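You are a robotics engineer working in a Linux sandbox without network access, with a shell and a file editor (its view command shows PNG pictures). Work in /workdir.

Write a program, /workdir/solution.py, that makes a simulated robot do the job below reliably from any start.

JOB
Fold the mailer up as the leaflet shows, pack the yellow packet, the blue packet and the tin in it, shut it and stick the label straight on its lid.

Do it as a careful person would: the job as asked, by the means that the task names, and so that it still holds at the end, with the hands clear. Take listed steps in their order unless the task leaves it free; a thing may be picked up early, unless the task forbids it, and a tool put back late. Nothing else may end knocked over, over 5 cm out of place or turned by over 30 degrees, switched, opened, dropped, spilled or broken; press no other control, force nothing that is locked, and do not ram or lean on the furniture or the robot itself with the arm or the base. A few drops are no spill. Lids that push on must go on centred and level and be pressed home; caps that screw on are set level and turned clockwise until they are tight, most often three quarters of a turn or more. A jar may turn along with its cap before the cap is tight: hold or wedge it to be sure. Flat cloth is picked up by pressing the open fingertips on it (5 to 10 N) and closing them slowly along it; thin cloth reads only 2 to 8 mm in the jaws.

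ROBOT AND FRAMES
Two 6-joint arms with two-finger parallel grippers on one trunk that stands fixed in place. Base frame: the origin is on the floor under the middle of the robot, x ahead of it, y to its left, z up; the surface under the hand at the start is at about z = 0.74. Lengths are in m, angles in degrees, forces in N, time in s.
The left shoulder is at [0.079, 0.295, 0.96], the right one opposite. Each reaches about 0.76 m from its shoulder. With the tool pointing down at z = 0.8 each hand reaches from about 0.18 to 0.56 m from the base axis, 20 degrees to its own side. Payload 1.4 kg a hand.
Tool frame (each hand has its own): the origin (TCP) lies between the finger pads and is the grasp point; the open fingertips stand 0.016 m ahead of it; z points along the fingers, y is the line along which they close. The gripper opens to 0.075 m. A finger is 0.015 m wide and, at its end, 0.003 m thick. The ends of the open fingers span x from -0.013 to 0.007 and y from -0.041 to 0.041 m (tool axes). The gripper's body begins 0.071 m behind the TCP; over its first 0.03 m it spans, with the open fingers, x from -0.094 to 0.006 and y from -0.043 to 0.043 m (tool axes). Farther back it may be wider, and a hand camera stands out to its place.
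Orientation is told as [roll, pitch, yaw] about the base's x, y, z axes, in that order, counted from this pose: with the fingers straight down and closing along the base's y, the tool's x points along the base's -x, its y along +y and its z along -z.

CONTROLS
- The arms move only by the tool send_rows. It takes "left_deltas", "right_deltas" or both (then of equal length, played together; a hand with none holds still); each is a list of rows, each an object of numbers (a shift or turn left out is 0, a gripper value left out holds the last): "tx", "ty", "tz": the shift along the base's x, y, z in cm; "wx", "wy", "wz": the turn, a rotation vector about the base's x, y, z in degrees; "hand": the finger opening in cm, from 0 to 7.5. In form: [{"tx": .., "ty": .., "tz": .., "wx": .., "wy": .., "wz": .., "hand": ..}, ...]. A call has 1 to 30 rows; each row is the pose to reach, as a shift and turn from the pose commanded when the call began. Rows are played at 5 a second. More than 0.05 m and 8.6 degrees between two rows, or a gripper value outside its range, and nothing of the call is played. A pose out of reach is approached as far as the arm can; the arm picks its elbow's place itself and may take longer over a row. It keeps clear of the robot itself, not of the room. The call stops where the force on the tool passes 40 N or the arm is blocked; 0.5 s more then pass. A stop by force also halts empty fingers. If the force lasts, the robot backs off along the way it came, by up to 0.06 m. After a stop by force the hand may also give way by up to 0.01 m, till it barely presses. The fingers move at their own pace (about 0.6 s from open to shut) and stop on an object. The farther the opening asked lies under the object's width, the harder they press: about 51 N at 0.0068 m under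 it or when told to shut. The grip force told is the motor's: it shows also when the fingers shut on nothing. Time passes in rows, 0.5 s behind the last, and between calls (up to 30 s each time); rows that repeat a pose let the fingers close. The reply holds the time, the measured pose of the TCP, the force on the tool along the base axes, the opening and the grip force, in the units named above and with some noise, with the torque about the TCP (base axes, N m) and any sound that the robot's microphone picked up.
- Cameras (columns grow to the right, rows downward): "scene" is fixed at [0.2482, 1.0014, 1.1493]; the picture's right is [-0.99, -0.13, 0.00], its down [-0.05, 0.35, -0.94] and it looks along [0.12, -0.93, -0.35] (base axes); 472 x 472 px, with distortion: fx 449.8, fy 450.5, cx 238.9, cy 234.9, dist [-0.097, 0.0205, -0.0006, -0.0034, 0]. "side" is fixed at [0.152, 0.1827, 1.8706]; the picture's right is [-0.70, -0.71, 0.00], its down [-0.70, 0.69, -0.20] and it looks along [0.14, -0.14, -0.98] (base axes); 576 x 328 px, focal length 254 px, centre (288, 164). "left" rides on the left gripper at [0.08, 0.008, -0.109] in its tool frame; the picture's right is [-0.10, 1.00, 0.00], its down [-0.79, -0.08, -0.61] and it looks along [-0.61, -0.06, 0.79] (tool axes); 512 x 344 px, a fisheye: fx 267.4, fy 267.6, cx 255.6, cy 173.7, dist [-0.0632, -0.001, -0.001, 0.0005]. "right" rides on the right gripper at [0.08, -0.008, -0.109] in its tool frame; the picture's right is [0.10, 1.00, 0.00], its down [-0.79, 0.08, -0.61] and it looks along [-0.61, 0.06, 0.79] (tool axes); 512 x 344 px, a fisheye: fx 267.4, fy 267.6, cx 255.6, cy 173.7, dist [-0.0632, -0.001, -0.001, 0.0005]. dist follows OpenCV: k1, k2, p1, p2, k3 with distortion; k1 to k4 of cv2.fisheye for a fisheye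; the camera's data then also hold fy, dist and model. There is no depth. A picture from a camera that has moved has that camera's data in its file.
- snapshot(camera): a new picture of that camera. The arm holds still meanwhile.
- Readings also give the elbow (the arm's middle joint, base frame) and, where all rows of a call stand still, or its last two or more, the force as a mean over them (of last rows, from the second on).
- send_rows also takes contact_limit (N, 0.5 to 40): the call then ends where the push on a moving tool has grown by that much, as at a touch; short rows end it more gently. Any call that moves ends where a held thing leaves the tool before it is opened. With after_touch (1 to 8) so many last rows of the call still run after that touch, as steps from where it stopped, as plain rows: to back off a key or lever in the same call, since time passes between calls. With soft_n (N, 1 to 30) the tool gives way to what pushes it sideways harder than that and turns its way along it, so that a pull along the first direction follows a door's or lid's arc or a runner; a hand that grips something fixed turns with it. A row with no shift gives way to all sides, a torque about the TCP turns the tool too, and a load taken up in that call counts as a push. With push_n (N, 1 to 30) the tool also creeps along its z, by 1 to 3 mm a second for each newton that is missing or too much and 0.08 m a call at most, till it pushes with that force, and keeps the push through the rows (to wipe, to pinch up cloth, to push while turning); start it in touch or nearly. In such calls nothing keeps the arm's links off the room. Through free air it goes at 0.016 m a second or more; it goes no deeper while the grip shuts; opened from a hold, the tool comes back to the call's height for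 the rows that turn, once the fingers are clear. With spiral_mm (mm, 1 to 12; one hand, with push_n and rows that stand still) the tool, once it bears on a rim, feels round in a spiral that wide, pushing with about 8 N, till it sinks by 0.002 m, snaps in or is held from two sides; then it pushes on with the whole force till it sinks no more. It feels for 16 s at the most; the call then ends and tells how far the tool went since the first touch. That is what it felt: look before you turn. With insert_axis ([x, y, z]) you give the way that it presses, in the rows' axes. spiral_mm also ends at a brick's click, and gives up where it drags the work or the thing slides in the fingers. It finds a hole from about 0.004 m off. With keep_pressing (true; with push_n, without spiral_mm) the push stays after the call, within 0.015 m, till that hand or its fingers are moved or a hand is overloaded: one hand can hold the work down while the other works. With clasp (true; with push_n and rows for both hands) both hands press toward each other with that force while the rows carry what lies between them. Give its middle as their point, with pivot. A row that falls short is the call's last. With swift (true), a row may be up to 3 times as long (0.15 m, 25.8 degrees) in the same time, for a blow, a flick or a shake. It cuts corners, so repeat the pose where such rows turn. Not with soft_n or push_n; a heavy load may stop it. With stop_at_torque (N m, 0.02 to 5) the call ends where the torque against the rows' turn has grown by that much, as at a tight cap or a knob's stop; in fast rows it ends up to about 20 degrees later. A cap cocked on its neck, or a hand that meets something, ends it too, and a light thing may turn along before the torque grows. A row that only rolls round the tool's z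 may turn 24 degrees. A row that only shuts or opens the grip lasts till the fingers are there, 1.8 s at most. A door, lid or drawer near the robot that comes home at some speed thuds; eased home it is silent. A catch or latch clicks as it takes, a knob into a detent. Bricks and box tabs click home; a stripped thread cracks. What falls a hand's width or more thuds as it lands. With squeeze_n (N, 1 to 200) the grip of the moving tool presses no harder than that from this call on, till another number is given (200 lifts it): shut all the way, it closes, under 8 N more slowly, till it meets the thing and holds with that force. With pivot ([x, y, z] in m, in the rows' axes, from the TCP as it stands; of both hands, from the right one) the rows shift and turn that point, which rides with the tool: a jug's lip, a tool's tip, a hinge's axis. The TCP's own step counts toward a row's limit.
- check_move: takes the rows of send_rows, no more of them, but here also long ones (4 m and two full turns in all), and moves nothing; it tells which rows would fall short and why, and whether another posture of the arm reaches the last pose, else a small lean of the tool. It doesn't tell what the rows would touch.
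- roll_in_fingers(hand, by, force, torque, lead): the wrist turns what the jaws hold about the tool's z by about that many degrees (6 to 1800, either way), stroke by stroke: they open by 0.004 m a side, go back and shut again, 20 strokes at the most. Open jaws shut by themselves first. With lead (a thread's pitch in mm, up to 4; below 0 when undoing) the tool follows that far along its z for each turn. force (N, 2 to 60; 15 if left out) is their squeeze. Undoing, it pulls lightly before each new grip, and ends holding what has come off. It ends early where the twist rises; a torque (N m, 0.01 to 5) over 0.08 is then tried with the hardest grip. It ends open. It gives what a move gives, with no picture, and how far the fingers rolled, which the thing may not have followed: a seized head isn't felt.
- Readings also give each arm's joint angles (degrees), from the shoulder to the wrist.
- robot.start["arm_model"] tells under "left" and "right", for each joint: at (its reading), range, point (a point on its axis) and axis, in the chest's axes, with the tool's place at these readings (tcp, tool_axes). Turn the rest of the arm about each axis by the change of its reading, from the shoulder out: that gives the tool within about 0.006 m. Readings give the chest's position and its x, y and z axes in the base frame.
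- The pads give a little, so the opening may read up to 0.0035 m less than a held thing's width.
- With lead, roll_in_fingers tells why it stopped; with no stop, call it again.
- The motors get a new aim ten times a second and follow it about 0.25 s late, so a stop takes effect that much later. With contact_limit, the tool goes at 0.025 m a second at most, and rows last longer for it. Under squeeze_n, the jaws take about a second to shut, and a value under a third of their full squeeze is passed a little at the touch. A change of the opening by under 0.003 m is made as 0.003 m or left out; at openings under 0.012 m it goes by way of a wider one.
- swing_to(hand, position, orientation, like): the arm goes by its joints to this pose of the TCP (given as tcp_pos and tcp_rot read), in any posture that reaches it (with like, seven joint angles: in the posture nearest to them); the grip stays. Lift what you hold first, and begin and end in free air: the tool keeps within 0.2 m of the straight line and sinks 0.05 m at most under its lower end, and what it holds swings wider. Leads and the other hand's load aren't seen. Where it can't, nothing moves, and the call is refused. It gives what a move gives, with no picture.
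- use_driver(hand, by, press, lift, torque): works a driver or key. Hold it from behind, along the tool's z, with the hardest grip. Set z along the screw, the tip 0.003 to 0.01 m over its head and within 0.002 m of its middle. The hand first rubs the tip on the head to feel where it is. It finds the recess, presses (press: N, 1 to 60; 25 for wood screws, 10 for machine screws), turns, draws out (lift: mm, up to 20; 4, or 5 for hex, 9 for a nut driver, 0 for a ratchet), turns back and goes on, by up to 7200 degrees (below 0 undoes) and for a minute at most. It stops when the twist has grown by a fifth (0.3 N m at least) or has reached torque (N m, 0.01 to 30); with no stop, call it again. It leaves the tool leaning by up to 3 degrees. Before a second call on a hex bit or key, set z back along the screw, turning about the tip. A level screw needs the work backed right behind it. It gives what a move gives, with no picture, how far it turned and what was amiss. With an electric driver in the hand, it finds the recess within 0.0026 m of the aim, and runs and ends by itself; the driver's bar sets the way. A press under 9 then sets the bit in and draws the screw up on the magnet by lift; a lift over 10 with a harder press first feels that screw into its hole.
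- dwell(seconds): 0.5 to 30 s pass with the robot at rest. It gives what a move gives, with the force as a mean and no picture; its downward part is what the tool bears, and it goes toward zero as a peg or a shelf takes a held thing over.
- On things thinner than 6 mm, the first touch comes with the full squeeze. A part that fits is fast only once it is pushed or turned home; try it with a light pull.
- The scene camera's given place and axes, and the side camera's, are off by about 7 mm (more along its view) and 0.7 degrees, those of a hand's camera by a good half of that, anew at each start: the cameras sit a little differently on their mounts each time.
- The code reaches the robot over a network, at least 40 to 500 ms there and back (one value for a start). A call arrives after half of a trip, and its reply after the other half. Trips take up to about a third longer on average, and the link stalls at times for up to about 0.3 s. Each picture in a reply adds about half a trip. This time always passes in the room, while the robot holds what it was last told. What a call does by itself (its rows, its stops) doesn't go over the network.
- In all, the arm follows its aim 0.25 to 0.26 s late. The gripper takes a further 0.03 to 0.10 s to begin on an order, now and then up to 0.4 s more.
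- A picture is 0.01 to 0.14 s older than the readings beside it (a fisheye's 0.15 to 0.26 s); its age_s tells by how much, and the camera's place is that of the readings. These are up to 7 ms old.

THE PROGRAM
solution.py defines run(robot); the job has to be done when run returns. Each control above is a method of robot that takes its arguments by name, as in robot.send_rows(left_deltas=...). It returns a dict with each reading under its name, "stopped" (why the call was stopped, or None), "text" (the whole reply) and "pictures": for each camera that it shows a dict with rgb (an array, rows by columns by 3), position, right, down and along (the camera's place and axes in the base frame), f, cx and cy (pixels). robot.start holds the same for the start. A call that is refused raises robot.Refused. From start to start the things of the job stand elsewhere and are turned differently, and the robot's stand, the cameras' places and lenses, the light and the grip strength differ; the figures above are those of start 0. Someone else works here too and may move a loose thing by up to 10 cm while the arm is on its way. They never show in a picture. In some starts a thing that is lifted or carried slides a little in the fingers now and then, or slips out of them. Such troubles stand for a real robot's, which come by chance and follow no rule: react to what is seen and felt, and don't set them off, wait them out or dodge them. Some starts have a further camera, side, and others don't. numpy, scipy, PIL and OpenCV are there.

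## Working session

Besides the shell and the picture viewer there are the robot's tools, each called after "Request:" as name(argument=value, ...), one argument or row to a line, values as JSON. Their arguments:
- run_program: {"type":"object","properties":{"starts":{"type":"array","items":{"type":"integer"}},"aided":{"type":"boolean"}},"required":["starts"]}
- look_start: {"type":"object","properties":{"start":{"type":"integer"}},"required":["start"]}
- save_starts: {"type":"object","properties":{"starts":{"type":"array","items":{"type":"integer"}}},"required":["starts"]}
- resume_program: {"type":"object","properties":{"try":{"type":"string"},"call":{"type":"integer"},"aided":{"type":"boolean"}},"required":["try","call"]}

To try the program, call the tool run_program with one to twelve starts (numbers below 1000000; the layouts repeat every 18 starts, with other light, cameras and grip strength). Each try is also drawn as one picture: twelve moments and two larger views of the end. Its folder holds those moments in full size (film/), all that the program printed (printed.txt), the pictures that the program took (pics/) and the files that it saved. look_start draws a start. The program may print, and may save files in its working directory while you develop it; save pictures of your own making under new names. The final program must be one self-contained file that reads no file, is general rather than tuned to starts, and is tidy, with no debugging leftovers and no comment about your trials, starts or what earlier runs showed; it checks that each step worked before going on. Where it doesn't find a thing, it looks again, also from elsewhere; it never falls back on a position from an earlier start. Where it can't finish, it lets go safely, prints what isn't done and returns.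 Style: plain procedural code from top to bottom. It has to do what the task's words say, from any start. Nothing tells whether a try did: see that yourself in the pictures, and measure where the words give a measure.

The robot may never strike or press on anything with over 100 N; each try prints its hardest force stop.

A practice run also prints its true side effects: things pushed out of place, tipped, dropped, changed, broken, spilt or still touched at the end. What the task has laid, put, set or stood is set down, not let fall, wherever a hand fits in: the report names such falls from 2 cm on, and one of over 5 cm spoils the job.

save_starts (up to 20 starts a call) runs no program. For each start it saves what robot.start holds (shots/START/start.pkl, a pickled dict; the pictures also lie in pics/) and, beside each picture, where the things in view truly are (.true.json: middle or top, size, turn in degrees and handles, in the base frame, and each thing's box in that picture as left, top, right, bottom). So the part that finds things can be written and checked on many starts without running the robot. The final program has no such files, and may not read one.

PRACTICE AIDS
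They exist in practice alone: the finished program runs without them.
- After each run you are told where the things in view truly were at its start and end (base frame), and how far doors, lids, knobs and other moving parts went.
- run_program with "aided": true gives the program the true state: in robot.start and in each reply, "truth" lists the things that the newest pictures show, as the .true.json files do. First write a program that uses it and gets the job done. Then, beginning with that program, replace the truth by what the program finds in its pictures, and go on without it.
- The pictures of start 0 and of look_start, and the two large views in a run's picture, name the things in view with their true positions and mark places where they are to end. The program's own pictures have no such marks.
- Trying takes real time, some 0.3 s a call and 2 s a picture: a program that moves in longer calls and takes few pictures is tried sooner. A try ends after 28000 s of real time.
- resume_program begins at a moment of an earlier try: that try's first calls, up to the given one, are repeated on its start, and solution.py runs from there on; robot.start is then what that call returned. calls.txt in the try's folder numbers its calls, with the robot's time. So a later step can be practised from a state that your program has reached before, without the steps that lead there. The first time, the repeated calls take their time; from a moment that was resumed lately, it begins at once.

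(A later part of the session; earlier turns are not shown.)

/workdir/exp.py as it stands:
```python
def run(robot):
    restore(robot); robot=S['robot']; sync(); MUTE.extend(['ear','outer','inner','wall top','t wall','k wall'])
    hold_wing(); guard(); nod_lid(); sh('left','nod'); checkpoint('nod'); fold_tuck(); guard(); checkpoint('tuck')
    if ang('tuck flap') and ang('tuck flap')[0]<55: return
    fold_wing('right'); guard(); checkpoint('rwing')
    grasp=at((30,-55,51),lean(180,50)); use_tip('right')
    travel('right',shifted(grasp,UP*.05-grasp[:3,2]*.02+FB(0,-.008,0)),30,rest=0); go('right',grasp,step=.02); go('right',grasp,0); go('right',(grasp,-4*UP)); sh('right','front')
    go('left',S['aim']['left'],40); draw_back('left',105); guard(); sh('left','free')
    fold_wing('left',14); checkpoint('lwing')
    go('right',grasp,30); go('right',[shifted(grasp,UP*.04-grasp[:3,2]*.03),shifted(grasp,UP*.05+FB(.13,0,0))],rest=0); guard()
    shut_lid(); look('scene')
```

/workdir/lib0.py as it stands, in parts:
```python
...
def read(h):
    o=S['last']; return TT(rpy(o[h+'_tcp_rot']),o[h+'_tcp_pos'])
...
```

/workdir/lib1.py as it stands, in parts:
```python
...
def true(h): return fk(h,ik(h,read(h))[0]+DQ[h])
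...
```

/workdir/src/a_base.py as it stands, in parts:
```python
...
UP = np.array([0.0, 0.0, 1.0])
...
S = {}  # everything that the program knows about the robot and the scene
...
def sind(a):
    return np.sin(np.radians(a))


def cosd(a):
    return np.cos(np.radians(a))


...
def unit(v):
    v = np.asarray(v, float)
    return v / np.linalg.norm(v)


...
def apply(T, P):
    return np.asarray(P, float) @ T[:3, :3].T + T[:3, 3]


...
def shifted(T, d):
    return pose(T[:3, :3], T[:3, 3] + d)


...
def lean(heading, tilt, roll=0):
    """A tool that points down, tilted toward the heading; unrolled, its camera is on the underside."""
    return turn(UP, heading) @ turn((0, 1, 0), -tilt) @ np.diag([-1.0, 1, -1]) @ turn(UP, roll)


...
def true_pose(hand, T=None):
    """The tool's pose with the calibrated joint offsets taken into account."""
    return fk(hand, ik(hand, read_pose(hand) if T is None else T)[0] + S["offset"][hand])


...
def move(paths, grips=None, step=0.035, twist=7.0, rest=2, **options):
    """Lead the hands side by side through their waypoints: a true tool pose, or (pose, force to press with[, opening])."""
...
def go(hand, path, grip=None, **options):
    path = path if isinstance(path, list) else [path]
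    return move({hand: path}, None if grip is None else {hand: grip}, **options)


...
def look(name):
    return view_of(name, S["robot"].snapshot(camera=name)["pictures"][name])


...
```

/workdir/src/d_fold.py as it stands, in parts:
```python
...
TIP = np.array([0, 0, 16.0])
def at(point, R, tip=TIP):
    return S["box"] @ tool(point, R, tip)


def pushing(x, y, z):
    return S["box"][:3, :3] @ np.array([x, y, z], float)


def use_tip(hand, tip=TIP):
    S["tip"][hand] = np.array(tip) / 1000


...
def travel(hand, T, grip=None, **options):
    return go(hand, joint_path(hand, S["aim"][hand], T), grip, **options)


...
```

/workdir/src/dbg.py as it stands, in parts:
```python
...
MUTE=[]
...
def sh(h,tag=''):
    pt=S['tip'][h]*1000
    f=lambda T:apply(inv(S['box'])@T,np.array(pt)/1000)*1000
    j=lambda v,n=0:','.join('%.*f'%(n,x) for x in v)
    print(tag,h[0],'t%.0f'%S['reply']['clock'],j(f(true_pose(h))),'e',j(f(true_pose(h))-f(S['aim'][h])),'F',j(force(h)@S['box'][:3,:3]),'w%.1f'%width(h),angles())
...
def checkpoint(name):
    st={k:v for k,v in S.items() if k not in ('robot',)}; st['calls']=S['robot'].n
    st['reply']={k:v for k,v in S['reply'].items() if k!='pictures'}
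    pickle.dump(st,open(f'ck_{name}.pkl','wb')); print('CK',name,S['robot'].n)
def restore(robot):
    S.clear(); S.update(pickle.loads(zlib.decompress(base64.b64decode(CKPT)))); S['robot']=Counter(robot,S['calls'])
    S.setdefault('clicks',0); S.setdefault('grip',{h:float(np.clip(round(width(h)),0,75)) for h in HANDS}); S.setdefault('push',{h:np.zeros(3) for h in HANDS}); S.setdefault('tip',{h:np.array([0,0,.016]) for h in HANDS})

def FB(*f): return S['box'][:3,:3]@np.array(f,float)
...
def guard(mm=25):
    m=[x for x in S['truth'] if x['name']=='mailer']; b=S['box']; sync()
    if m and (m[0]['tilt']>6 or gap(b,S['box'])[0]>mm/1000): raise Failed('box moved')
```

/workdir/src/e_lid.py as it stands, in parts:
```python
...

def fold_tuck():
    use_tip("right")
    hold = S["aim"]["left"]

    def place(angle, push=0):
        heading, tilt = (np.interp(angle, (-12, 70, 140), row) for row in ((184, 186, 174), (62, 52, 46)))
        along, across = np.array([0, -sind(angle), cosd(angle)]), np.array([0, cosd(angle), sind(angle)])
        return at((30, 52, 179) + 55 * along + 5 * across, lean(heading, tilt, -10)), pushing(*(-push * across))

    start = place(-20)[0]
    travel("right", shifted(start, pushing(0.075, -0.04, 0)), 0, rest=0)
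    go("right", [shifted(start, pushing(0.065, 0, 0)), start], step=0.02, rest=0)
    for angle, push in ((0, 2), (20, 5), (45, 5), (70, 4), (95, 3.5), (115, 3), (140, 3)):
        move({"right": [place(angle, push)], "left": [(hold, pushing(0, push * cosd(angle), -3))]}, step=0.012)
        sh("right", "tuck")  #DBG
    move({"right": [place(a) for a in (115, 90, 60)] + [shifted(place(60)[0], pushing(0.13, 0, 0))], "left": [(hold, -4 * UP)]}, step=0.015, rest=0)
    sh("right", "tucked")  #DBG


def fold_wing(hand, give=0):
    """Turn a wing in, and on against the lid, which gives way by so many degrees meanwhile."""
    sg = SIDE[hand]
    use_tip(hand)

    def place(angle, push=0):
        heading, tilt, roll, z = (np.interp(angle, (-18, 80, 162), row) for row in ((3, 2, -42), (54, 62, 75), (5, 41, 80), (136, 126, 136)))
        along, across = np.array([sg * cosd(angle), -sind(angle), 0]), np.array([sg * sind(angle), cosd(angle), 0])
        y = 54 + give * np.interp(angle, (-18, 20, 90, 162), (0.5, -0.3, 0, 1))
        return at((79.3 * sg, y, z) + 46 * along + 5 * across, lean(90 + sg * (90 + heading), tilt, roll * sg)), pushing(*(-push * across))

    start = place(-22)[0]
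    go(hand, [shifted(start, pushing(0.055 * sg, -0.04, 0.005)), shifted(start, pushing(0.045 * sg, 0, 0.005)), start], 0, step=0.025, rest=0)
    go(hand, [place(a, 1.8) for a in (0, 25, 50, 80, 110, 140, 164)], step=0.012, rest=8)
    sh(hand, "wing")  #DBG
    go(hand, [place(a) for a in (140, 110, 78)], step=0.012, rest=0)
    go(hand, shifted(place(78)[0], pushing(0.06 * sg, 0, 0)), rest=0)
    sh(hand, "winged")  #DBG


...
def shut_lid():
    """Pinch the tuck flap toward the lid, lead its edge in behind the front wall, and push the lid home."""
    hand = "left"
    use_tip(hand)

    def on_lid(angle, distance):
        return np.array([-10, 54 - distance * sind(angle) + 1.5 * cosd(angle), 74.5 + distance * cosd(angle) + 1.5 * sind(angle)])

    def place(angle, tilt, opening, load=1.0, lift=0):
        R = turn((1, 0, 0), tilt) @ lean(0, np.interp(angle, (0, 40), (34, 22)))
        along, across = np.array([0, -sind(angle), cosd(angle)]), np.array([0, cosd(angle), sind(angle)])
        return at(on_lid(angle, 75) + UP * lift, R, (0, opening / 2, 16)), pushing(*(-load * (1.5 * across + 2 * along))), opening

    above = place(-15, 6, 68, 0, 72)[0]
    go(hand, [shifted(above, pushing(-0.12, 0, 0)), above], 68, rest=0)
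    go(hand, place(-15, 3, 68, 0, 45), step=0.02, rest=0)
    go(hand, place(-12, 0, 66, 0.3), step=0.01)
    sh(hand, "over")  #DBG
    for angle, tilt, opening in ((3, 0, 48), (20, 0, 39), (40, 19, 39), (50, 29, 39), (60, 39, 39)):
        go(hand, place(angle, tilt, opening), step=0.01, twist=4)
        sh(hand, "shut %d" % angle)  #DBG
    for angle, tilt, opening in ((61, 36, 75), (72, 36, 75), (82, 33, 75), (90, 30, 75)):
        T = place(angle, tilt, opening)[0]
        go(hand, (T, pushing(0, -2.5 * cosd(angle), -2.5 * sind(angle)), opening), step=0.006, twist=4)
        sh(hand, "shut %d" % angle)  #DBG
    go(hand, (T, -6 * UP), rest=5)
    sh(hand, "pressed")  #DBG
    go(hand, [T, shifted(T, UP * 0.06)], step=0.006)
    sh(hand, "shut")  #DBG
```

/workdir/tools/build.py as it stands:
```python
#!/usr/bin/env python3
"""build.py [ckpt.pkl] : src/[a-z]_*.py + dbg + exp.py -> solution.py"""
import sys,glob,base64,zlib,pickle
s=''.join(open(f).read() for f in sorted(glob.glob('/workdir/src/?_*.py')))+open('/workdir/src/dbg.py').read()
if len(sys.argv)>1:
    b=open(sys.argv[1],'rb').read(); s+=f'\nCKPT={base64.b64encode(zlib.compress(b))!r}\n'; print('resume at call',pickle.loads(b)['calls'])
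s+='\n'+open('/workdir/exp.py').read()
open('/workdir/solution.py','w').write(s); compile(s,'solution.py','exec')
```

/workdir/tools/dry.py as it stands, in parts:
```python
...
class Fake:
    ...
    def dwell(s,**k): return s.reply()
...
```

View /workdir/tmp/v.png

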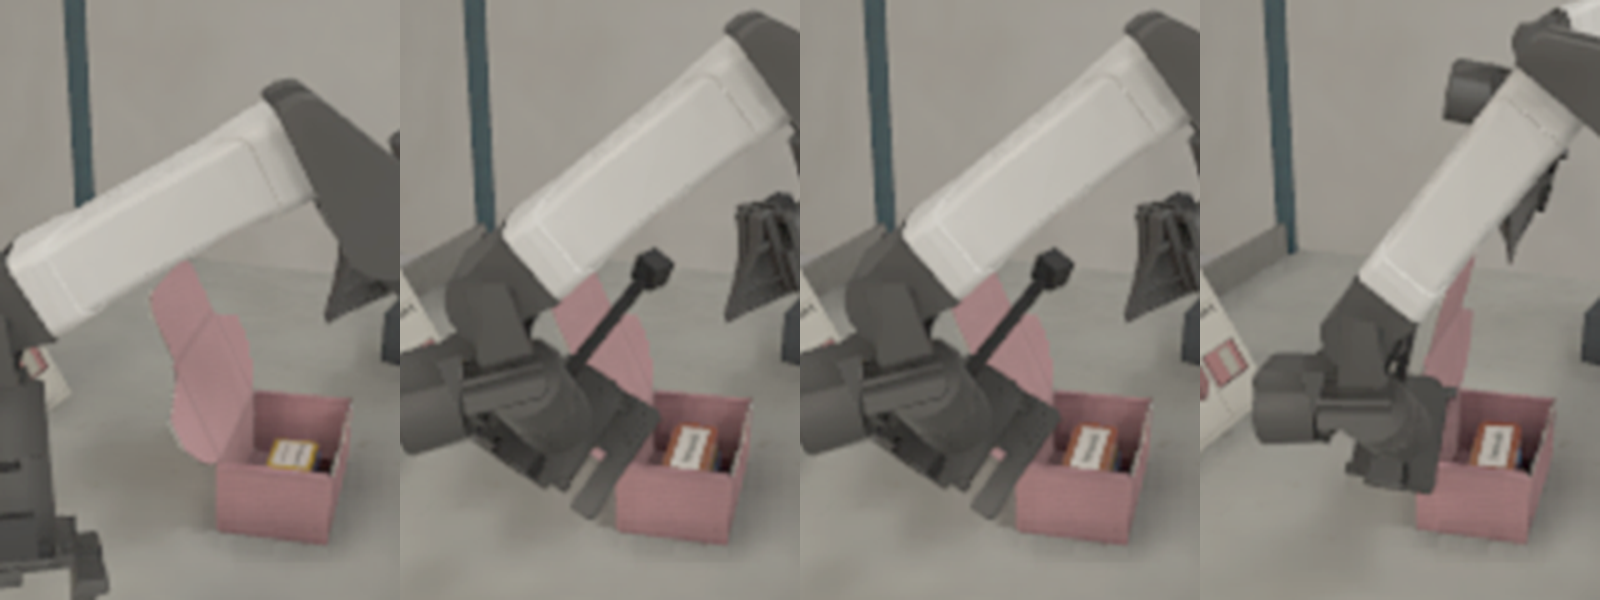

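```bash
cd /workdir; python3 - <<'E'
s=open('src/e_lid.py').read()
a=s.index('def fold_tuck'); b=s.index('def fold_wing')
s=s[:a]+'''def fold_tuck():
    use_tip("right")
    hold = S["aim"]["left"]

    def place(angle, push=0):
        heading, tilt = (np.interp(angle, (-12, 70, 140), row) for row in ((182, 186, 174), (62, 52, 46)))
        along, across = np.array([0, -sind(angle), cosd(angle)]), np.array([0, cosd(angle), sind(angle)])
        hinge = (30, 54 - push * cosd(min(angle, 100)), 179)
        return at(hinge + 57 * along + 5 * across, lean(heading, tilt, -10)), pushing(*(-push * across))

    start = place(-20)[0]
    travel("right", shifted(start, pushing(0.075, -0.04, 0)), 0, rest=0)
    go("right", [shifted(start, pushing(0.065, 0, 0)), start], step=0.02, rest=0)
    push = 6.0
    for angle in (15, 35, 55, 75, 95, 117, 140):
        for _ in range(3):
            T, F = place(angle, push)
            move({"right": [(T, F)], "left": [(hold, pushing(0, 0.7 * push * cosd(angle), -3))]}, step=0.012)
            lag = (apply(T, TIP / 1000) - apply(true_pose("right"), TIP / 1000)) @ unit(F) * 1000
            sh("right", "tuck %d %.1f" % (angle, push))  #DBG
            push = np.clip(push + 0.2 * lag, 2, 7.5)
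            if lag < 7:
                break
    move({"right": [place(a) for a in (115, 90, 60)] + [shifted(place(60)[0], pushing(0.13, 0, 0))], "left": [(hold, -4 * UP)]}, step=0.015, rest=0)
    sh("right", "tucked")  #DBG


'''+s[b:]
open('src/e_lid.py','w').write(s)
E
sed -i "s/hold_wing(); guard(); nod_lid(); sh('left','nod'); checkpoint('nod'); //" exp.py
python3 tools/build.py runs/056_start5/ck_nod.pkl; python3 tools/dry.py
```

```text
resume at call 264
limits: 0 [] [] {'left': 33, 'right': 29}
```

Request:
resume_program(
  try="056_start5",
  call=264,
  aided=true,
)

```text
start 5: the program ran to its end; ended at 784 s after 43 calls; force stops 0; side effects: none; picture: runs/057_start5/film.png
truly, at the start (base frame, m): mailer middle [0.397, -0.002, 0.741], turned 6.0 degrees; packet middle [0.563, 0.312, 0.748], turned 127.0 degrees; mailer inside top [0.397, 0.002, 0.743], turned 6.0 degrees; packet middle [0.331, 0.41, 0.748], turned 55.0 degrees; tin middle [0.487, 0.504, 0.748], turned 121.0 degrees; label middle [0.266, -0.317, 0.815], turned -97.0 degrees; label feeder middle [0.304, -0.322, 0.777], turned -97.0 degrees; mailer tuck flap middle [0.369, 0.261, 0.741], turned to -0.0 degrees (shut 90.0, open 0.0); mailer left lid wing middle [0.272, 0.164, 0.741], turned to 0.0 degrees (shut 90.0, open 0.0); mailer lid middle [0.378, 0.176, 0.741], turned to -0.0 degrees (shut 90.0, open 0.0); mailer left back ear middle [0.277, 0.074, 0.741], turned to 0.0 degrees (shut 90.0, open 0.0); mailer back wall middle [0.388, 0.088, 0.741], turned to -0.0 degrees (shut 90.0, open 0.0); mailer right lid wing middle [0.484, 0.187, 0.741], turned to 0.0 degrees (shut 90.0, open 0.0); mailer right back ear middle [0.499, 0.098, 0.741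], turned to 0.0 degrees (shut 90.0, open 0.0); mailer left outer wall middle [0.27, -0.016, 0.741], turned to -0.0 degrees (shut 90.0, open 0.0); mailer left front ear middle [0.296, -0.103, 0.741], turned to -0.0 degrees (shut 90.0, open 0.0)
truly, at the end (base frame, m): mailer middle [0.354, 0.119, 0.741], turned -80.0 degrees; packet middle [0.35, 0.118, 0.767], turned 104.0 degrees; mailer inside top [0.358, 0.119, 0.743], turned -80.0 degrees; tin middle [0.35, 0.109, 0.783], turned -75.0 degrees; label middle [0.266, -0.317, 0.815], turned -97.0 degrees; mailer tuck flap middle [0.324, 0.113, 0.898], turned to 75.2 degrees (shut 90.0, open 0.0); mailer lid middle [0.38, 0.123, 0.86], turned to 28.2 degrees (shut 90.0, open 0.0); mailer left lid wing middle [0.343, 0.197, 0.847], turned to 90.5 degrees (shut 90.0, open 0.0); mailer left wall top middle [0.338, 0.205, 0.815], turned to 85.4 degrees (shut 90.0, open 0.0); mailer right wall top middle [0.369, 0.032, 0.815], turned to 86.9 degrees (shut 90.0, open 0.0); mailer right lid wing middle [0.371, 0.041, 0.847], turned to 90.4 degrees (shut 90.0, open 0.0); mailer front wall middle [0.301, 0.109, 0.778], turned to 90.0 degrees (shut 90.0, open 0.0); mailer right outer wall middle [0.37, 0.029, 0.778], turned to 89.6 degrees (shut 90.0, open 0.0); mailer right front ear middle [0.34, 0.027, 0.777], turned to 89.5 degrees (shut 90.0, open 0.0); mailer back wall middle [0.406, 0.128, 0.778], turned to 91.0 degrees (shut 90.0, open 0.0); mailer left inner wall middle [0.339, 0.201, 0.779], turned to 94.0 degrees (shut 90.0, open 0.0)
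truly, parts that move: mailer tuck flap turns from 90 (shut) to 0 (open) degrees: -0 at the start, -0 to 138.4 on the way, 75.2 at the end; mailer left lid wing turns from 90 (shut) to 0 (open) degrees: 0 at the start, -0.7 to 164 on the way, 90.5 at the end; mailer lid turns from 90 (shut) to 0 (open) degrees: -0 at the start, -24.1 to 55.2 on the way, 28.2 at the end; mailer left back ear turns from 90 (shut) to 0 (open) degrees: 0 at the start, 0 to 0 on the way, 0 at the end; mailer back wall turns from 90 (shut) to 0 (open) degrees: -0 at the start, -0 to 91.1 on the way, 91 at the end; mailer right lid wing turns from 90 (shut) to 0 (open) degrees: 0 at the start, -1 to 164.1 on the way, 90.4 at the end; mailer right back ear turns from 90 (shut) to 0 (open) degrees: 0 at the start, 0 to 0 on the way, 0 at the end; mailer left outer wall turns from 90 (shut) to 0 (open) degrees: -0 at the start, -0 to 89.6 on the way, 89.6 at the end
 -89 t0
tuck 35 2.3 r t689 30,24,223 e -0,0,-5 F -2,6,1 w0.0 llw=5 tf=10 lid=7 |396 123 741 -89 t0
tuck 55 2.0 r t691 30,22,222 e 0,13,6 F -1,5,3 w0.0 llw=5 tf=13 lid=7 |396 123 741 -89 t0
tuck 55 4.4 r t692 30,17,219 e 0,9,4 F -1,5,3 w0.0 llw=4 tf=15 lid=8 |397 123 741 -89 t0
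tuck 55 6.0 r t694 31,11,215 e 1,4,-1 F -1,5,4 w0.0 llw=4 tf=26 lid=8 |397 123 741 -89 t0
tuck 75 6.3 r t695 38,-7,187 e 8,-5,-12 F -0,3,5 w0.0 tf=85 lid=3 |399 120 742 -86 t0
tuck 95 3.8 r t697 36,-13,163 e 6,-10,-16 F -1,1,2 w0.0 tf=109 |401 120 741 -85 t0
tuck 117 2.0 r t699 31,-3,155 e 1,-5,-3 F 1,-1,2 w0.0 tf=118 |401 119 742 -84 t0
tuck 140 2.0 r t701 31,12,138 e 1,-2,-1 F 2,-3,1 w0.0 tf=138 |401 119 741 -84 t0
tucked r t705 162,3,209 e 2,-5,-3 F -1,-3,-2 w0.0 tf=74 |401 119 741 -84 t0
CK tuck 276
wing r t713 40,35,132 e 4,-2,-4 F 1,-1,1 w0.0 rlw=164 tf=74 |402 119 741 -84 t0
winged r t718 155,8,123 e 1,-2,-3 F -0,0,-1 w0.0 rlw=91 tf=74 |401 119 741 -84 t0
CK rwing 280
front r t726 30,-57,49 e 0,-2,-2 F 1,0,6 w2.4 tf=74 rlw=91 |401 120 741 -84 t0
free l t730 -152,49,189 e -1,1,1 F 1,2,-0 w40.2 rlw=91 lid=4 |401 120 742 -84 t0
wing l t743 -37,52,134 e -0,2,-2 F -1,-1,1 w0.0 llw=164 lid=-11 tf=74 |401 119 741 -84 t0
winged l t748 -155,10,126 e -1,1,-0 F 2,-2,1 w0.0 llw=91 rlw=90 lid=-3 |401 119 742 -84 t0
CK lwing 290
over l t759 -10,29,148 e 0,-9,1 F 0,-1,2 w65.1 tf=120 lid=6 llw=91 rlw=90 |402 120 741 -84 t0
shut 3 l t761 -10,18,145 e -0,-10,-4 F 0,1,1 w46.3 tf=123 lid=12 llw=91 rlw=90 |402 121 741 -84 t0
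shut 20 l t763 -12,7,142 e -2,-3,-3 F 1,2,2 w37.4 tf=130 lid=15 llw=90 rlw=90 |392 121 741 -83 t0
shut 40 l t765 -11,-11,127 e -1,0,0 F 1,2,2 w37.4 tf=131 lid=34 llw=90 rlw=90 |392 121 741 -83 t0
shut 50 l t767 -10,-19,116 e 0,1,2 F 0,0,3 w37.4 tf=131 lid=44 llw=90 rlw=90 |392 121 741 -83 t0
shut 60 l t769 -10,-23,103 e -0,2,2 F -0,-1,4 w37.4 tf=132 lid=55 llw=90 rlw=90 |394 121 741 -83 t0
shut 61 l t772 -8,-30,100 e 2,11,10 F -2,1,7 w74.3 tf=76 lid=43 llw=90 rlw=90 |394 120 742 -83 t0
shut 72 l t774 -7,-28,98 e 3,19,21 F -3,0,11 w74.1 tf=76 lid=42 llw=90 rlw=90 |394 120 741 -83 t0
shut 82 l t775 -5,-23,94 e 5,29,28 F -4,-1,12 w74.1 tf=76 lid=41 llw=90 rlw=90 |394 120 741 -83 t0
shut 90 l t777 -3,-19,91 e 7,34,34 F -3,-0,11 w74.1 lid=41 tf=76 llw=90 rlw=90 |394 120 741 -83 t0
pressed l t779 -4,-20,89 e 6,33,32 F -3,1,14 w73.9 lid=42 tf=76 llw=90 rlw=90 |394 120 741 -83 t0
shut l t783 -11,-53,117 e -1,1,-0 F -0,0,-1 w74.5 tf=75 lid=28 llw=90 rlw=90 |354 119 741 -80 t0
!! taken
```

```bash
cd /workdir
python3 - <<'E'
s=open('src/e_lid.py').read()
a=s.index('    for angle, tilt, opening in ((3, 0, 48)'); b=s.index('    go(hand, (T, -6 * UP), rest=5)')
s=s[:a]+'''    for angle, tilt, opening in ((5, 0, 52), (22, 0, 45), (40, 19, 44), (52, 30, 44), (65, 38, 44), (66, 24, 44), (68, 8, 44)):
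        go(hand, place(angle, tilt, opening), step=0.01, twist=4)
        sh(hand, "shut %d" % angle)  #DBG
    go(hand, [place(68 + i, 8, 44 + 3 * i) for i in range(1, 7)])
    sh(hand, "shut 74")  #DBG
    for angle in (82, 91):
        T = place(angle, 6, 62)[0]
        go(hand, (T, -3.5 * UP), step=0.005)
        sh(hand, "shut %d" % angle)  #DBG
'''+s[b:]
s=s.replace("go(hand, (T, -6 * UP), rest=5)","go(hand, (T, -8 * UP), rest=5)")
open('src/e_lid.py','w').write(s)
E
cat > exp.py <<'E'
def run(robot):
    restore(robot); robot=S['robot']; MUTE.extend(['ear','outer','inner','wall top','t wall','k wall'])
    grasp=at((30,-55,51),lean(180,50))
    go('right',grasp,30); go('right',[shifted(grasp,UP*.04-grasp[:3,2]*.03),shifted(grasp,UP*.05+FB(.13,0,0))],rest=0); guard()
    shut_lid(); guard(); S['reply']=robot.dwell(seconds=5); sh('left','later'); checkpoint('shut'); look('scene'); look('right'); look('left')
E
python3 tools/build.py runs/057_start5/ck_lwing.pkl; python3 tools/dry.py
```

```text
resume at call 290
limits: 0 [] [] {'left': 15, 'right': 40}
```

Request:
resume_program(
  try="057_start5",
  call=290,
  aided=true,
)

```text
start 5: the program ran to its end; ended at 793 s after 21 calls; force stops 0; side effects: none; picture: runs/058_start5/film.png
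truly, at the start (base frame, m): mailer middle [0.397, -0.002, 0.741], turned 6.0 degrees; packet middle [0.563, 0.312, 0.748], turned 127.0 degrees; mailer inside top [0.397, 0.002, 0.743], turned 6.0 degrees; packet middle [0.331, 0.41, 0.748], turned 55.0 degrees; tin middle [0.487, 0.504, 0.748], turned 121.0 degrees; label middle [0.266, -0.317, 0.815], turned -97.0 degrees; label feeder middle [0.304, -0.322, 0.777], turned -97.0 degrees; mailer tuck flap middle [0.369, 0.261, 0.741], turned to -0.0 degrees (shut 90.0, open 0.0); mailer left lid wing middle [0.272, 0.164, 0.741], turned to 0.0 degrees (shut 90.0, open 0.0); mailer lid middle [0.378, 0.176, 0.741], turned to -0.0 degrees (shut 90.0, open 0.0); mailer left back ear middle [0.277, 0.074, 0.741], turned to 0.0 degrees (shut 90.0, open 0.0); mailer back wall middle [0.388, 0.088, 0.741], turned to -0.0 degrees (shut 90.0, open 0.0); mailer right lid wing middle [0.484, 0.187, 0.741], turned to 0.0 degrees (shut 90.0, open 0.0); mailer right back ear middle [0.499, 0.098, 0.741], turned to 0.0 degrees (shut 90.0, open 0.0); mailer left outer wall middle [0.27, -0.016, 0.741], turned to -0.0 degrees (shut 90.0, open 0.0); mailer left front ear middle [0.296, -0.103, 0.741], turned to -0.0 degrees (shut 90.0, open 0.0)
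truly, at the end (base frame, m): mailer middle [0.392, 0.122, 0.741], turned -82.0 degrees; packet middle [0.388, 0.11, 0.751], turned -77.0 degrees; tin middle [0.389, 0.112, 0.783], turned -77.0 degrees; label middle [0.266, -0.317, 0.815], turned -97.0 degrees; mailer lid middle [0.393, 0.122, 0.812], turned to 91.5 degrees (shut 90.0, open 0.0); mailer right wall top middle [0.405, 0.035, 0.815], turned to 87.0 degrees (shut 90.0, open 0.0); mailer front wall middle [0.339, 0.114, 0.778], turned to 89.3 degrees (shut 90.0, open 0.0); mailer tuck flap middle [0.342, 0.114, 0.777], turned to 88.2 degrees (shut 90.0, open 0.0); mailer left wall top middle [0.38, 0.209, 0.815], turned to 85.5 degrees (shut 90.0, open 0.0); mailer right outer wall middle [0.406, 0.032, 0.778], turned to 89.6 degrees (shut 90.0, open 0.0); mailer right inner wall middle [0.405, 0.039, 0.779], turned to 92.5 degrees (shut 90.0, open 0.0); mailer right lid wing middle [0.406, 0.044, 0.785], turned to 90.4 degrees (shut 90.0, open 0.0); mailer left lid wing middle [0.383, 0.2, 0.785], turned to 90.5 degrees (shut 90.0, open 0.0); mailer left front ear middle [0.35, 0.204, 0.777], turned to 89.5 degrees (shut 90.0, open 0.0); mailer left inner wall middle [0.38, 0.205, 0.779], turned to 94.0 degrees (shut 90.0, open 0.0); mailer left outer wall middle [0.379, 0.212, 0.778], turned to 89.6 degrees (shut 90.0, open 0.0)
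truly, parts that move: mailer tuck flap turns from 90 (shut) to 0 (open) degrees: -0 at the start, -0 to 138.4 on the way, 88.2 at the end; mailer left lid wing turns from 90 (shut) to 0 (open) degrees: 0 at the start, -0.5 to 164 on the way, 90.5 at the end; mailer lid turns from 90 (shut) to 0 (open) degrees: -0 at the start, -11.1 to 91.5 on the way, 91.5 at the end; mailer left back ear turns from 90 (shut) to 0 (open) degrees: 0 at the start, 0 to 0 on the way, 0 at the end; mailer back wall turns from 90 (shut) to 0 (open) degrees: -0 at the start, -0 to 91.1 on the way, 91 at the end; mailer right lid wing turns from 90 (shut) to 0 (open) degrees: 0 at the start, -1 to 164.1 on the way, 90.4 at the end; mailer right back ear turns from 90 (shut) to 0 (open) degrees: 0 at the start, 0 to 89.5 on the way, 89.5 at the end; mailer left outer wall turns from 90 (shut) to 0 (open) degrees: -0 at the start, -0 to 89.6 on the way, 89.6 at the end
over l t759 -9,29,149 e 1,-9,1 F 0,-1,2 w65.1 tf=119 lid=6 llw=91 rlw=90 |402 120 741 -84 t0
shut 5 l t760 -13,11,145 e -3,-12,-5 F 1,3,1 w52.4 tf=116 lid=14 llw=91 rlw=90 |401 123 741 -83 t0
shut 22 l t762 -12,3,142 e -2,-1,-3 F -0,1,1 w43.4 tf=124 lid=17 llw=91 rlw=90 |393 122 741 -82 t0
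shut 40 l t764 -11,-13,126 e -1,0,-0 F 1,2,2 w43.2 tf=125 lid=34 llw=91 rlw=90 |393 122 741 -82 t0
shut 52 l t766 -11,-22,113 e -1,2,2 F 1,1,3 w43.3 tf=125 lid=46 llw=91 rlw=90 |393 122 741 -82 t0
shut 65 l t768 -10,-26,98 e -0,5,4 F -1,-1,4 w43.4 tf=126 lid=57 llw=91 rlw=90 |394 122 741 -82 t0
shut 66 l t771 -10,-26,103 e -0,8,6 F -1,-2,4 w43.4 tf=120 lid=56 llw=91 rlw=90 |395 121 741 -82 t0
shut 68 l t773 -9,-25,107 e 1,11,6 F -1,-3,4 w43.4 tf=112 lid=58 llw=91 rlw=90 |397 120 741 -82 t0
shut 74 l t775 -6,-27,102 e 4,21,9 F -0,2,2 w62.1 tf=109 lid=56 llw=91 rlw=90 |397 120 741 -82 t0
shut 82 l t777 -7,-37,88 e 3,14,5 F 0,0,2 w62.1 lid=74 tf=102 llw=90 rlw=90 |394 120 741 -82 t0
shut 91 l t779 -8,-41,75 e 2,11,3 F 0,1,4 w62.1 lid=88 tf=92 llw=90 rlw=90 |394 121 741 -82 t0
pressed l t781 -9,-43,71 e 1,9,-1 F 1,1,7 w62.1 lid=92 tf=88 llw=90 rlw=90 |392 122 741 -82 t0
shut l t785 -9,-53,132 e 1,-1,0 F 0,0,-1 w62.0 lid=92 tf=88 rlw=90 llw=90 |392 122 741 -82 t0
later l t791 -7,-44,132 e 1,-1,0 F -0,-0,-1 w62.0 lid=92 tf=88 rlw=90 llw=90 |392 122 741 -82 t0
CK shut 308
!! taken
!! taken
!! taken
```

View /workdir/runs/058_start5/film.png

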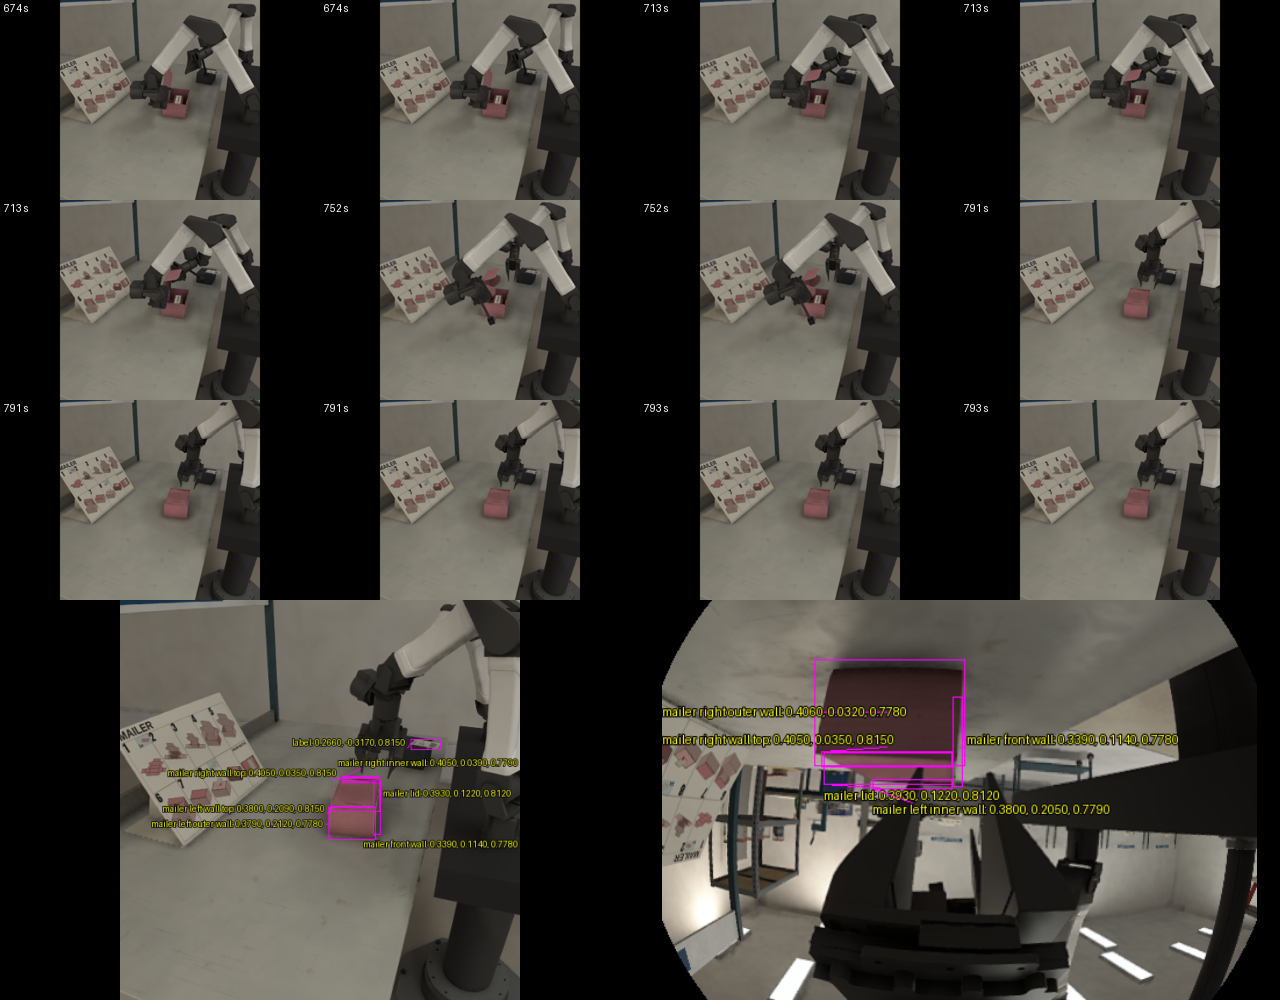

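```bash
cd /workdir
cat shots/5/pics/000_right.true.json | python3 -c "
import json,sys
for t in json.load(sys.stdin)['things']:
    if 'label' in t['name'] or 'top' in t['name']: print(t)"; grep -l '"label"' shots/*/pics/*right.true.json | head -20; ls runs/058_start5/pics
```

```text
{'name': 'label', 'centre': [0.266, -0.317, 0.815], 'size': [0.06, 0.09, 0.0], 'yaw': -97.0, 'tilt': 0, 'foot_top_z': [0.814, 0.816], 'box': [290, 13, 387, 117]}
{'name': 'label feeder', 'centre': [0.304, -0.322, 0.777], 'size': [0.12, 0.118, 0.075], 'yaw': -97.0, 'tilt': 0, 'foot_top_z': [0.74, 0.815], 'box': [254, 30, 395, 159]}
shots/0/pics/000_right.true.json
shots/1/pics/000_right.true.json
shots/10/pics/000_right.true.json
shots/11/pics/000_right.true.json
shots/12/pics/000_right.true.json
shots/13/pics/000_right.true.json
shots/14/pics/000_right.true.json
shots/15/pics/000_right.true.json
shots/16/pics/000_right.true.json
shots/17/pics/000_right.true.json
shots/2/pics/000_right.true.json
shots/3/pics/000_right.true.json
shots/4/pics/000_right.true.json
shots/5/pics/000_right.true.json
shots/6/pics/000_right.true.json
shots/7/pics/000_right.true.json
shots/8/pics/000_right.true.json
shots/9/pics/000_right.true.json
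380_scene.json
380_scene.png
381_right.json
381_right.png
382_left.json
382_left.png
```

```bash
cd /workdir; python3 - <<'E'
import json,cv2,numpy as np
ims=[]
for s in range(18):
    best=None
    for cam in ('right','scene'):
        T=[t for t in json.load(open(f'shots/{s}/pics/000_{cam}.true.json'))['things'] if 'label' in t['name']]
        if len(T)<2: continue
        b=np.array([t['box'] for t in T]); x0,y0=b[:,:2].min(0);x1,y1=b[:,2:].max(0); a=(x1-x0)*(y1-y0)
        if best is None or a>best[0]: best=(a,cam,(x0+x1)//2,(y0+y1)//2,max(x1-x0,y1-y0)//2+10,T[0])
    a,cam,x,y,r,t=best
    im=np.pad(cv2.imread(f'shots/{s}/pics/000_{cam}.png'),((r,r),(r,r),(0,0)))[y:y+2*r,x:x+2*r]
    im=cv2.resize((255*(im/255.)**.7).astype(np.uint8),(260,260),interpolation=cv2.INTER_CUBIC); cv2.putText(im,f'{s} {cam}',(3,14),0,.5,(0,255,255)); ims.append(im)
    print(s,[ (t['centre'],t['yaw']) for t in json.load(open(f'shots/{s}/pics/000_{cam}.true.json'))['things'] if t['name']=='label'])
cv2.imwrite('tmp/v.png',np.vstack([np.hstack(ims[i:i+6]) for i in (0,6,12)]))
E
```

```text
Traceback (most recent call last):
  File "<stdin>", line 10, in <module>
TypeError: cannot unpack non-iterable NoneType object
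```

View /workdir/tmp/v.png

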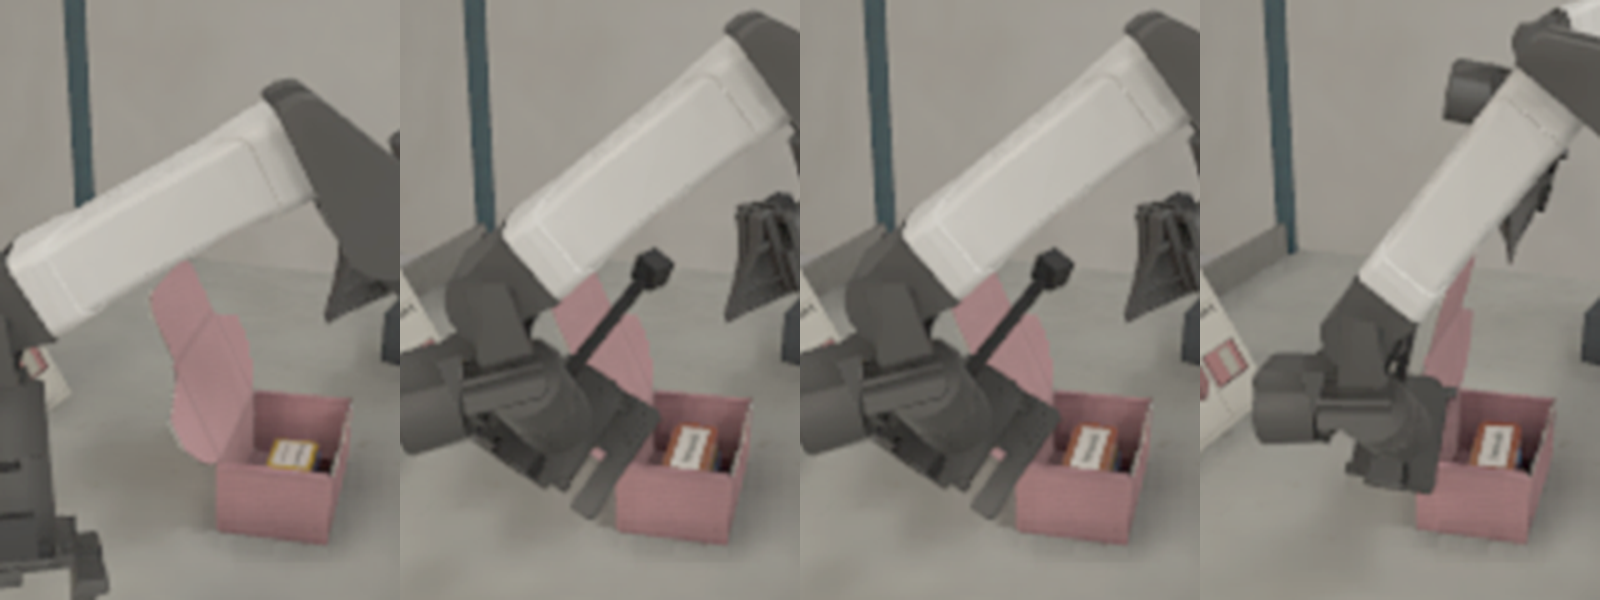

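```bash
cd /workdir; python3 - <<'E'
import json,cv2,numpy as np,glob
ims=[]
for s in range(18):
    best=None; L=None
    for f in glob.glob(f'shots/{s}/pics/*.true.json'):
        T=[t for t in json.load(open(f))['things'] if 'label' in t['name']]
        if not T: continue
        L=next((t for t in T if t['name']=='label'),L)
        b=np.array([t['box'] for t in T]); x0,y0=b[:,:2].min(0);x1,y1=b[:,2:].max(0); a=(x1-x0)*(y1-y0)
        if best is None or a>best[0]: best=(a,f.replace('.true.json','.png'),(x0+x1)//2,(y0+y1)//2,max(x1-x0,y1-y0)//2+10)
    a,f,x,y,r=best
    im=np.pad(cv2.imread(f),((r,r),(r,r),(0,0)))[y:y+2*r,x:x+2*r]
    im=cv2.resize((255*(im/255.)**.7).astype(np.uint8),(260,260),interpolation=cv2.INTER_CUBIC); cv2.putText(im,f'{s} {f[-9:-4]}',(3,14),0,.5,(0,255,255)); ims.append(im)
    print(s,L and (L['centre'],L['yaw']),end='; ')
cv2.imwrite('tmp/v.png',np.vstack([np.hstack(ims[i:i+6]) for i in (0,6,12)]))
E
```

```text
Traceback (most recent call last):
  File "<stdin>", line 9, in <module>
KeyError: 'box'
```

View /workdir/tmp/v.png

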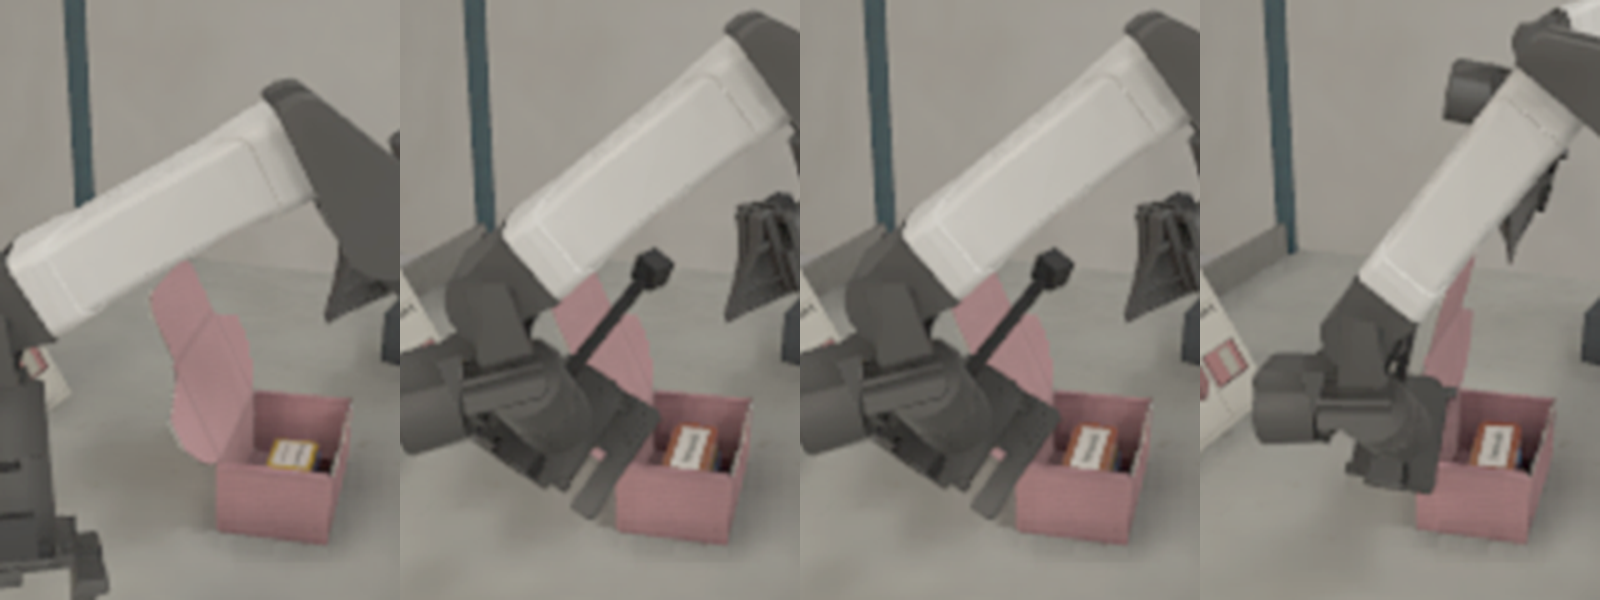

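```bash
cd /workdir; python3 - <<'E'
import json,cv2,numpy as np,glob
ims=[]
for s in range(18):
    best=None; L=None
    for f in glob.glob(f'shots/{s}/pics/*.true.json'):
        A=json.load(open(f))['things']
        L=next((t for t in A if t['name']=='label'),L)
        T=[t for t in A if 'label' in t['name'] and 'box' in t]
        if not T: continue
        b=np.array([t['box'] for t in T]); x0,y0=b[:,:2].min(0);x1,y1=b[:,2:].max(0); a=(x1-x0)*(y1-y0)
        if best is None or a>best[0]: best=(a,f.replace('.true.json','.png'),(x0+x1)//2,(y0+y1)//2,max(x1-x0,y1-y0)//2+10)
    print(s,L and (L['centre'],L['yaw']),end='; ')
    if best is None: ims.append(np.zeros((260,260,3),np.uint8)); continue
    a,f,x,y,r=best
    im=np.pad(cv2.imread(f),((r,r),(r,r),(0,0)))[y:y+2*r,x:x+2*r]
    im=cv2.resize((255*(im/255.)**.7).astype(np.uint8),(260,260),interpolation=cv2.INTER_CUBIC); cv2.putText(im,f'{s} {f[-9:-4]}',(3,14),0,.5,(0,255,255)); ims.append(im)
cv2.imwrite('tmp/v2.png',np.vstack([np.hstack(ims[i:i+6]) for i in (0,6,12)]))
E
```

```text
0 ([0.346, -0.384, 0.815], -119.0); 1 ([0.472, -0.419, 0.815], -124.0); 2 ([0.405, -0.336, 0.815], -126.0); 3 ([0.467, -0.389, 0.815], -78.0); 4 ([0.454, -0.413, 0.815], -76.0); 5 ([0.266, -0.317, 0.815], -97.0); 6 ([0.513, -0.341, 0.815], -91.0); 7 ([0.261, -0.335, 0.815], -97.0); 8 ([0.315, -0.349, 0.815], -78.0); 9 ([0.372, -0.199, 0.815], -118.0); 10 ([0.268, -0.288, 0.815], -102.0); 11 ([0.467, -0.322, 0.815], -115.0); 12 ([0.418, -0.37, 0.815], -119.0); 13 ([0.399, -0.279, 0.815], -112.0); 14 ([0.442, -0.36, 0.815], -119.0); 15 ([0.566, -0.298, 0.815], -123.0); 16 ([0.425, -0.234, 0.815], -127.0); 17 ([0.532, -0.321, 0.815], -107.0); 
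```

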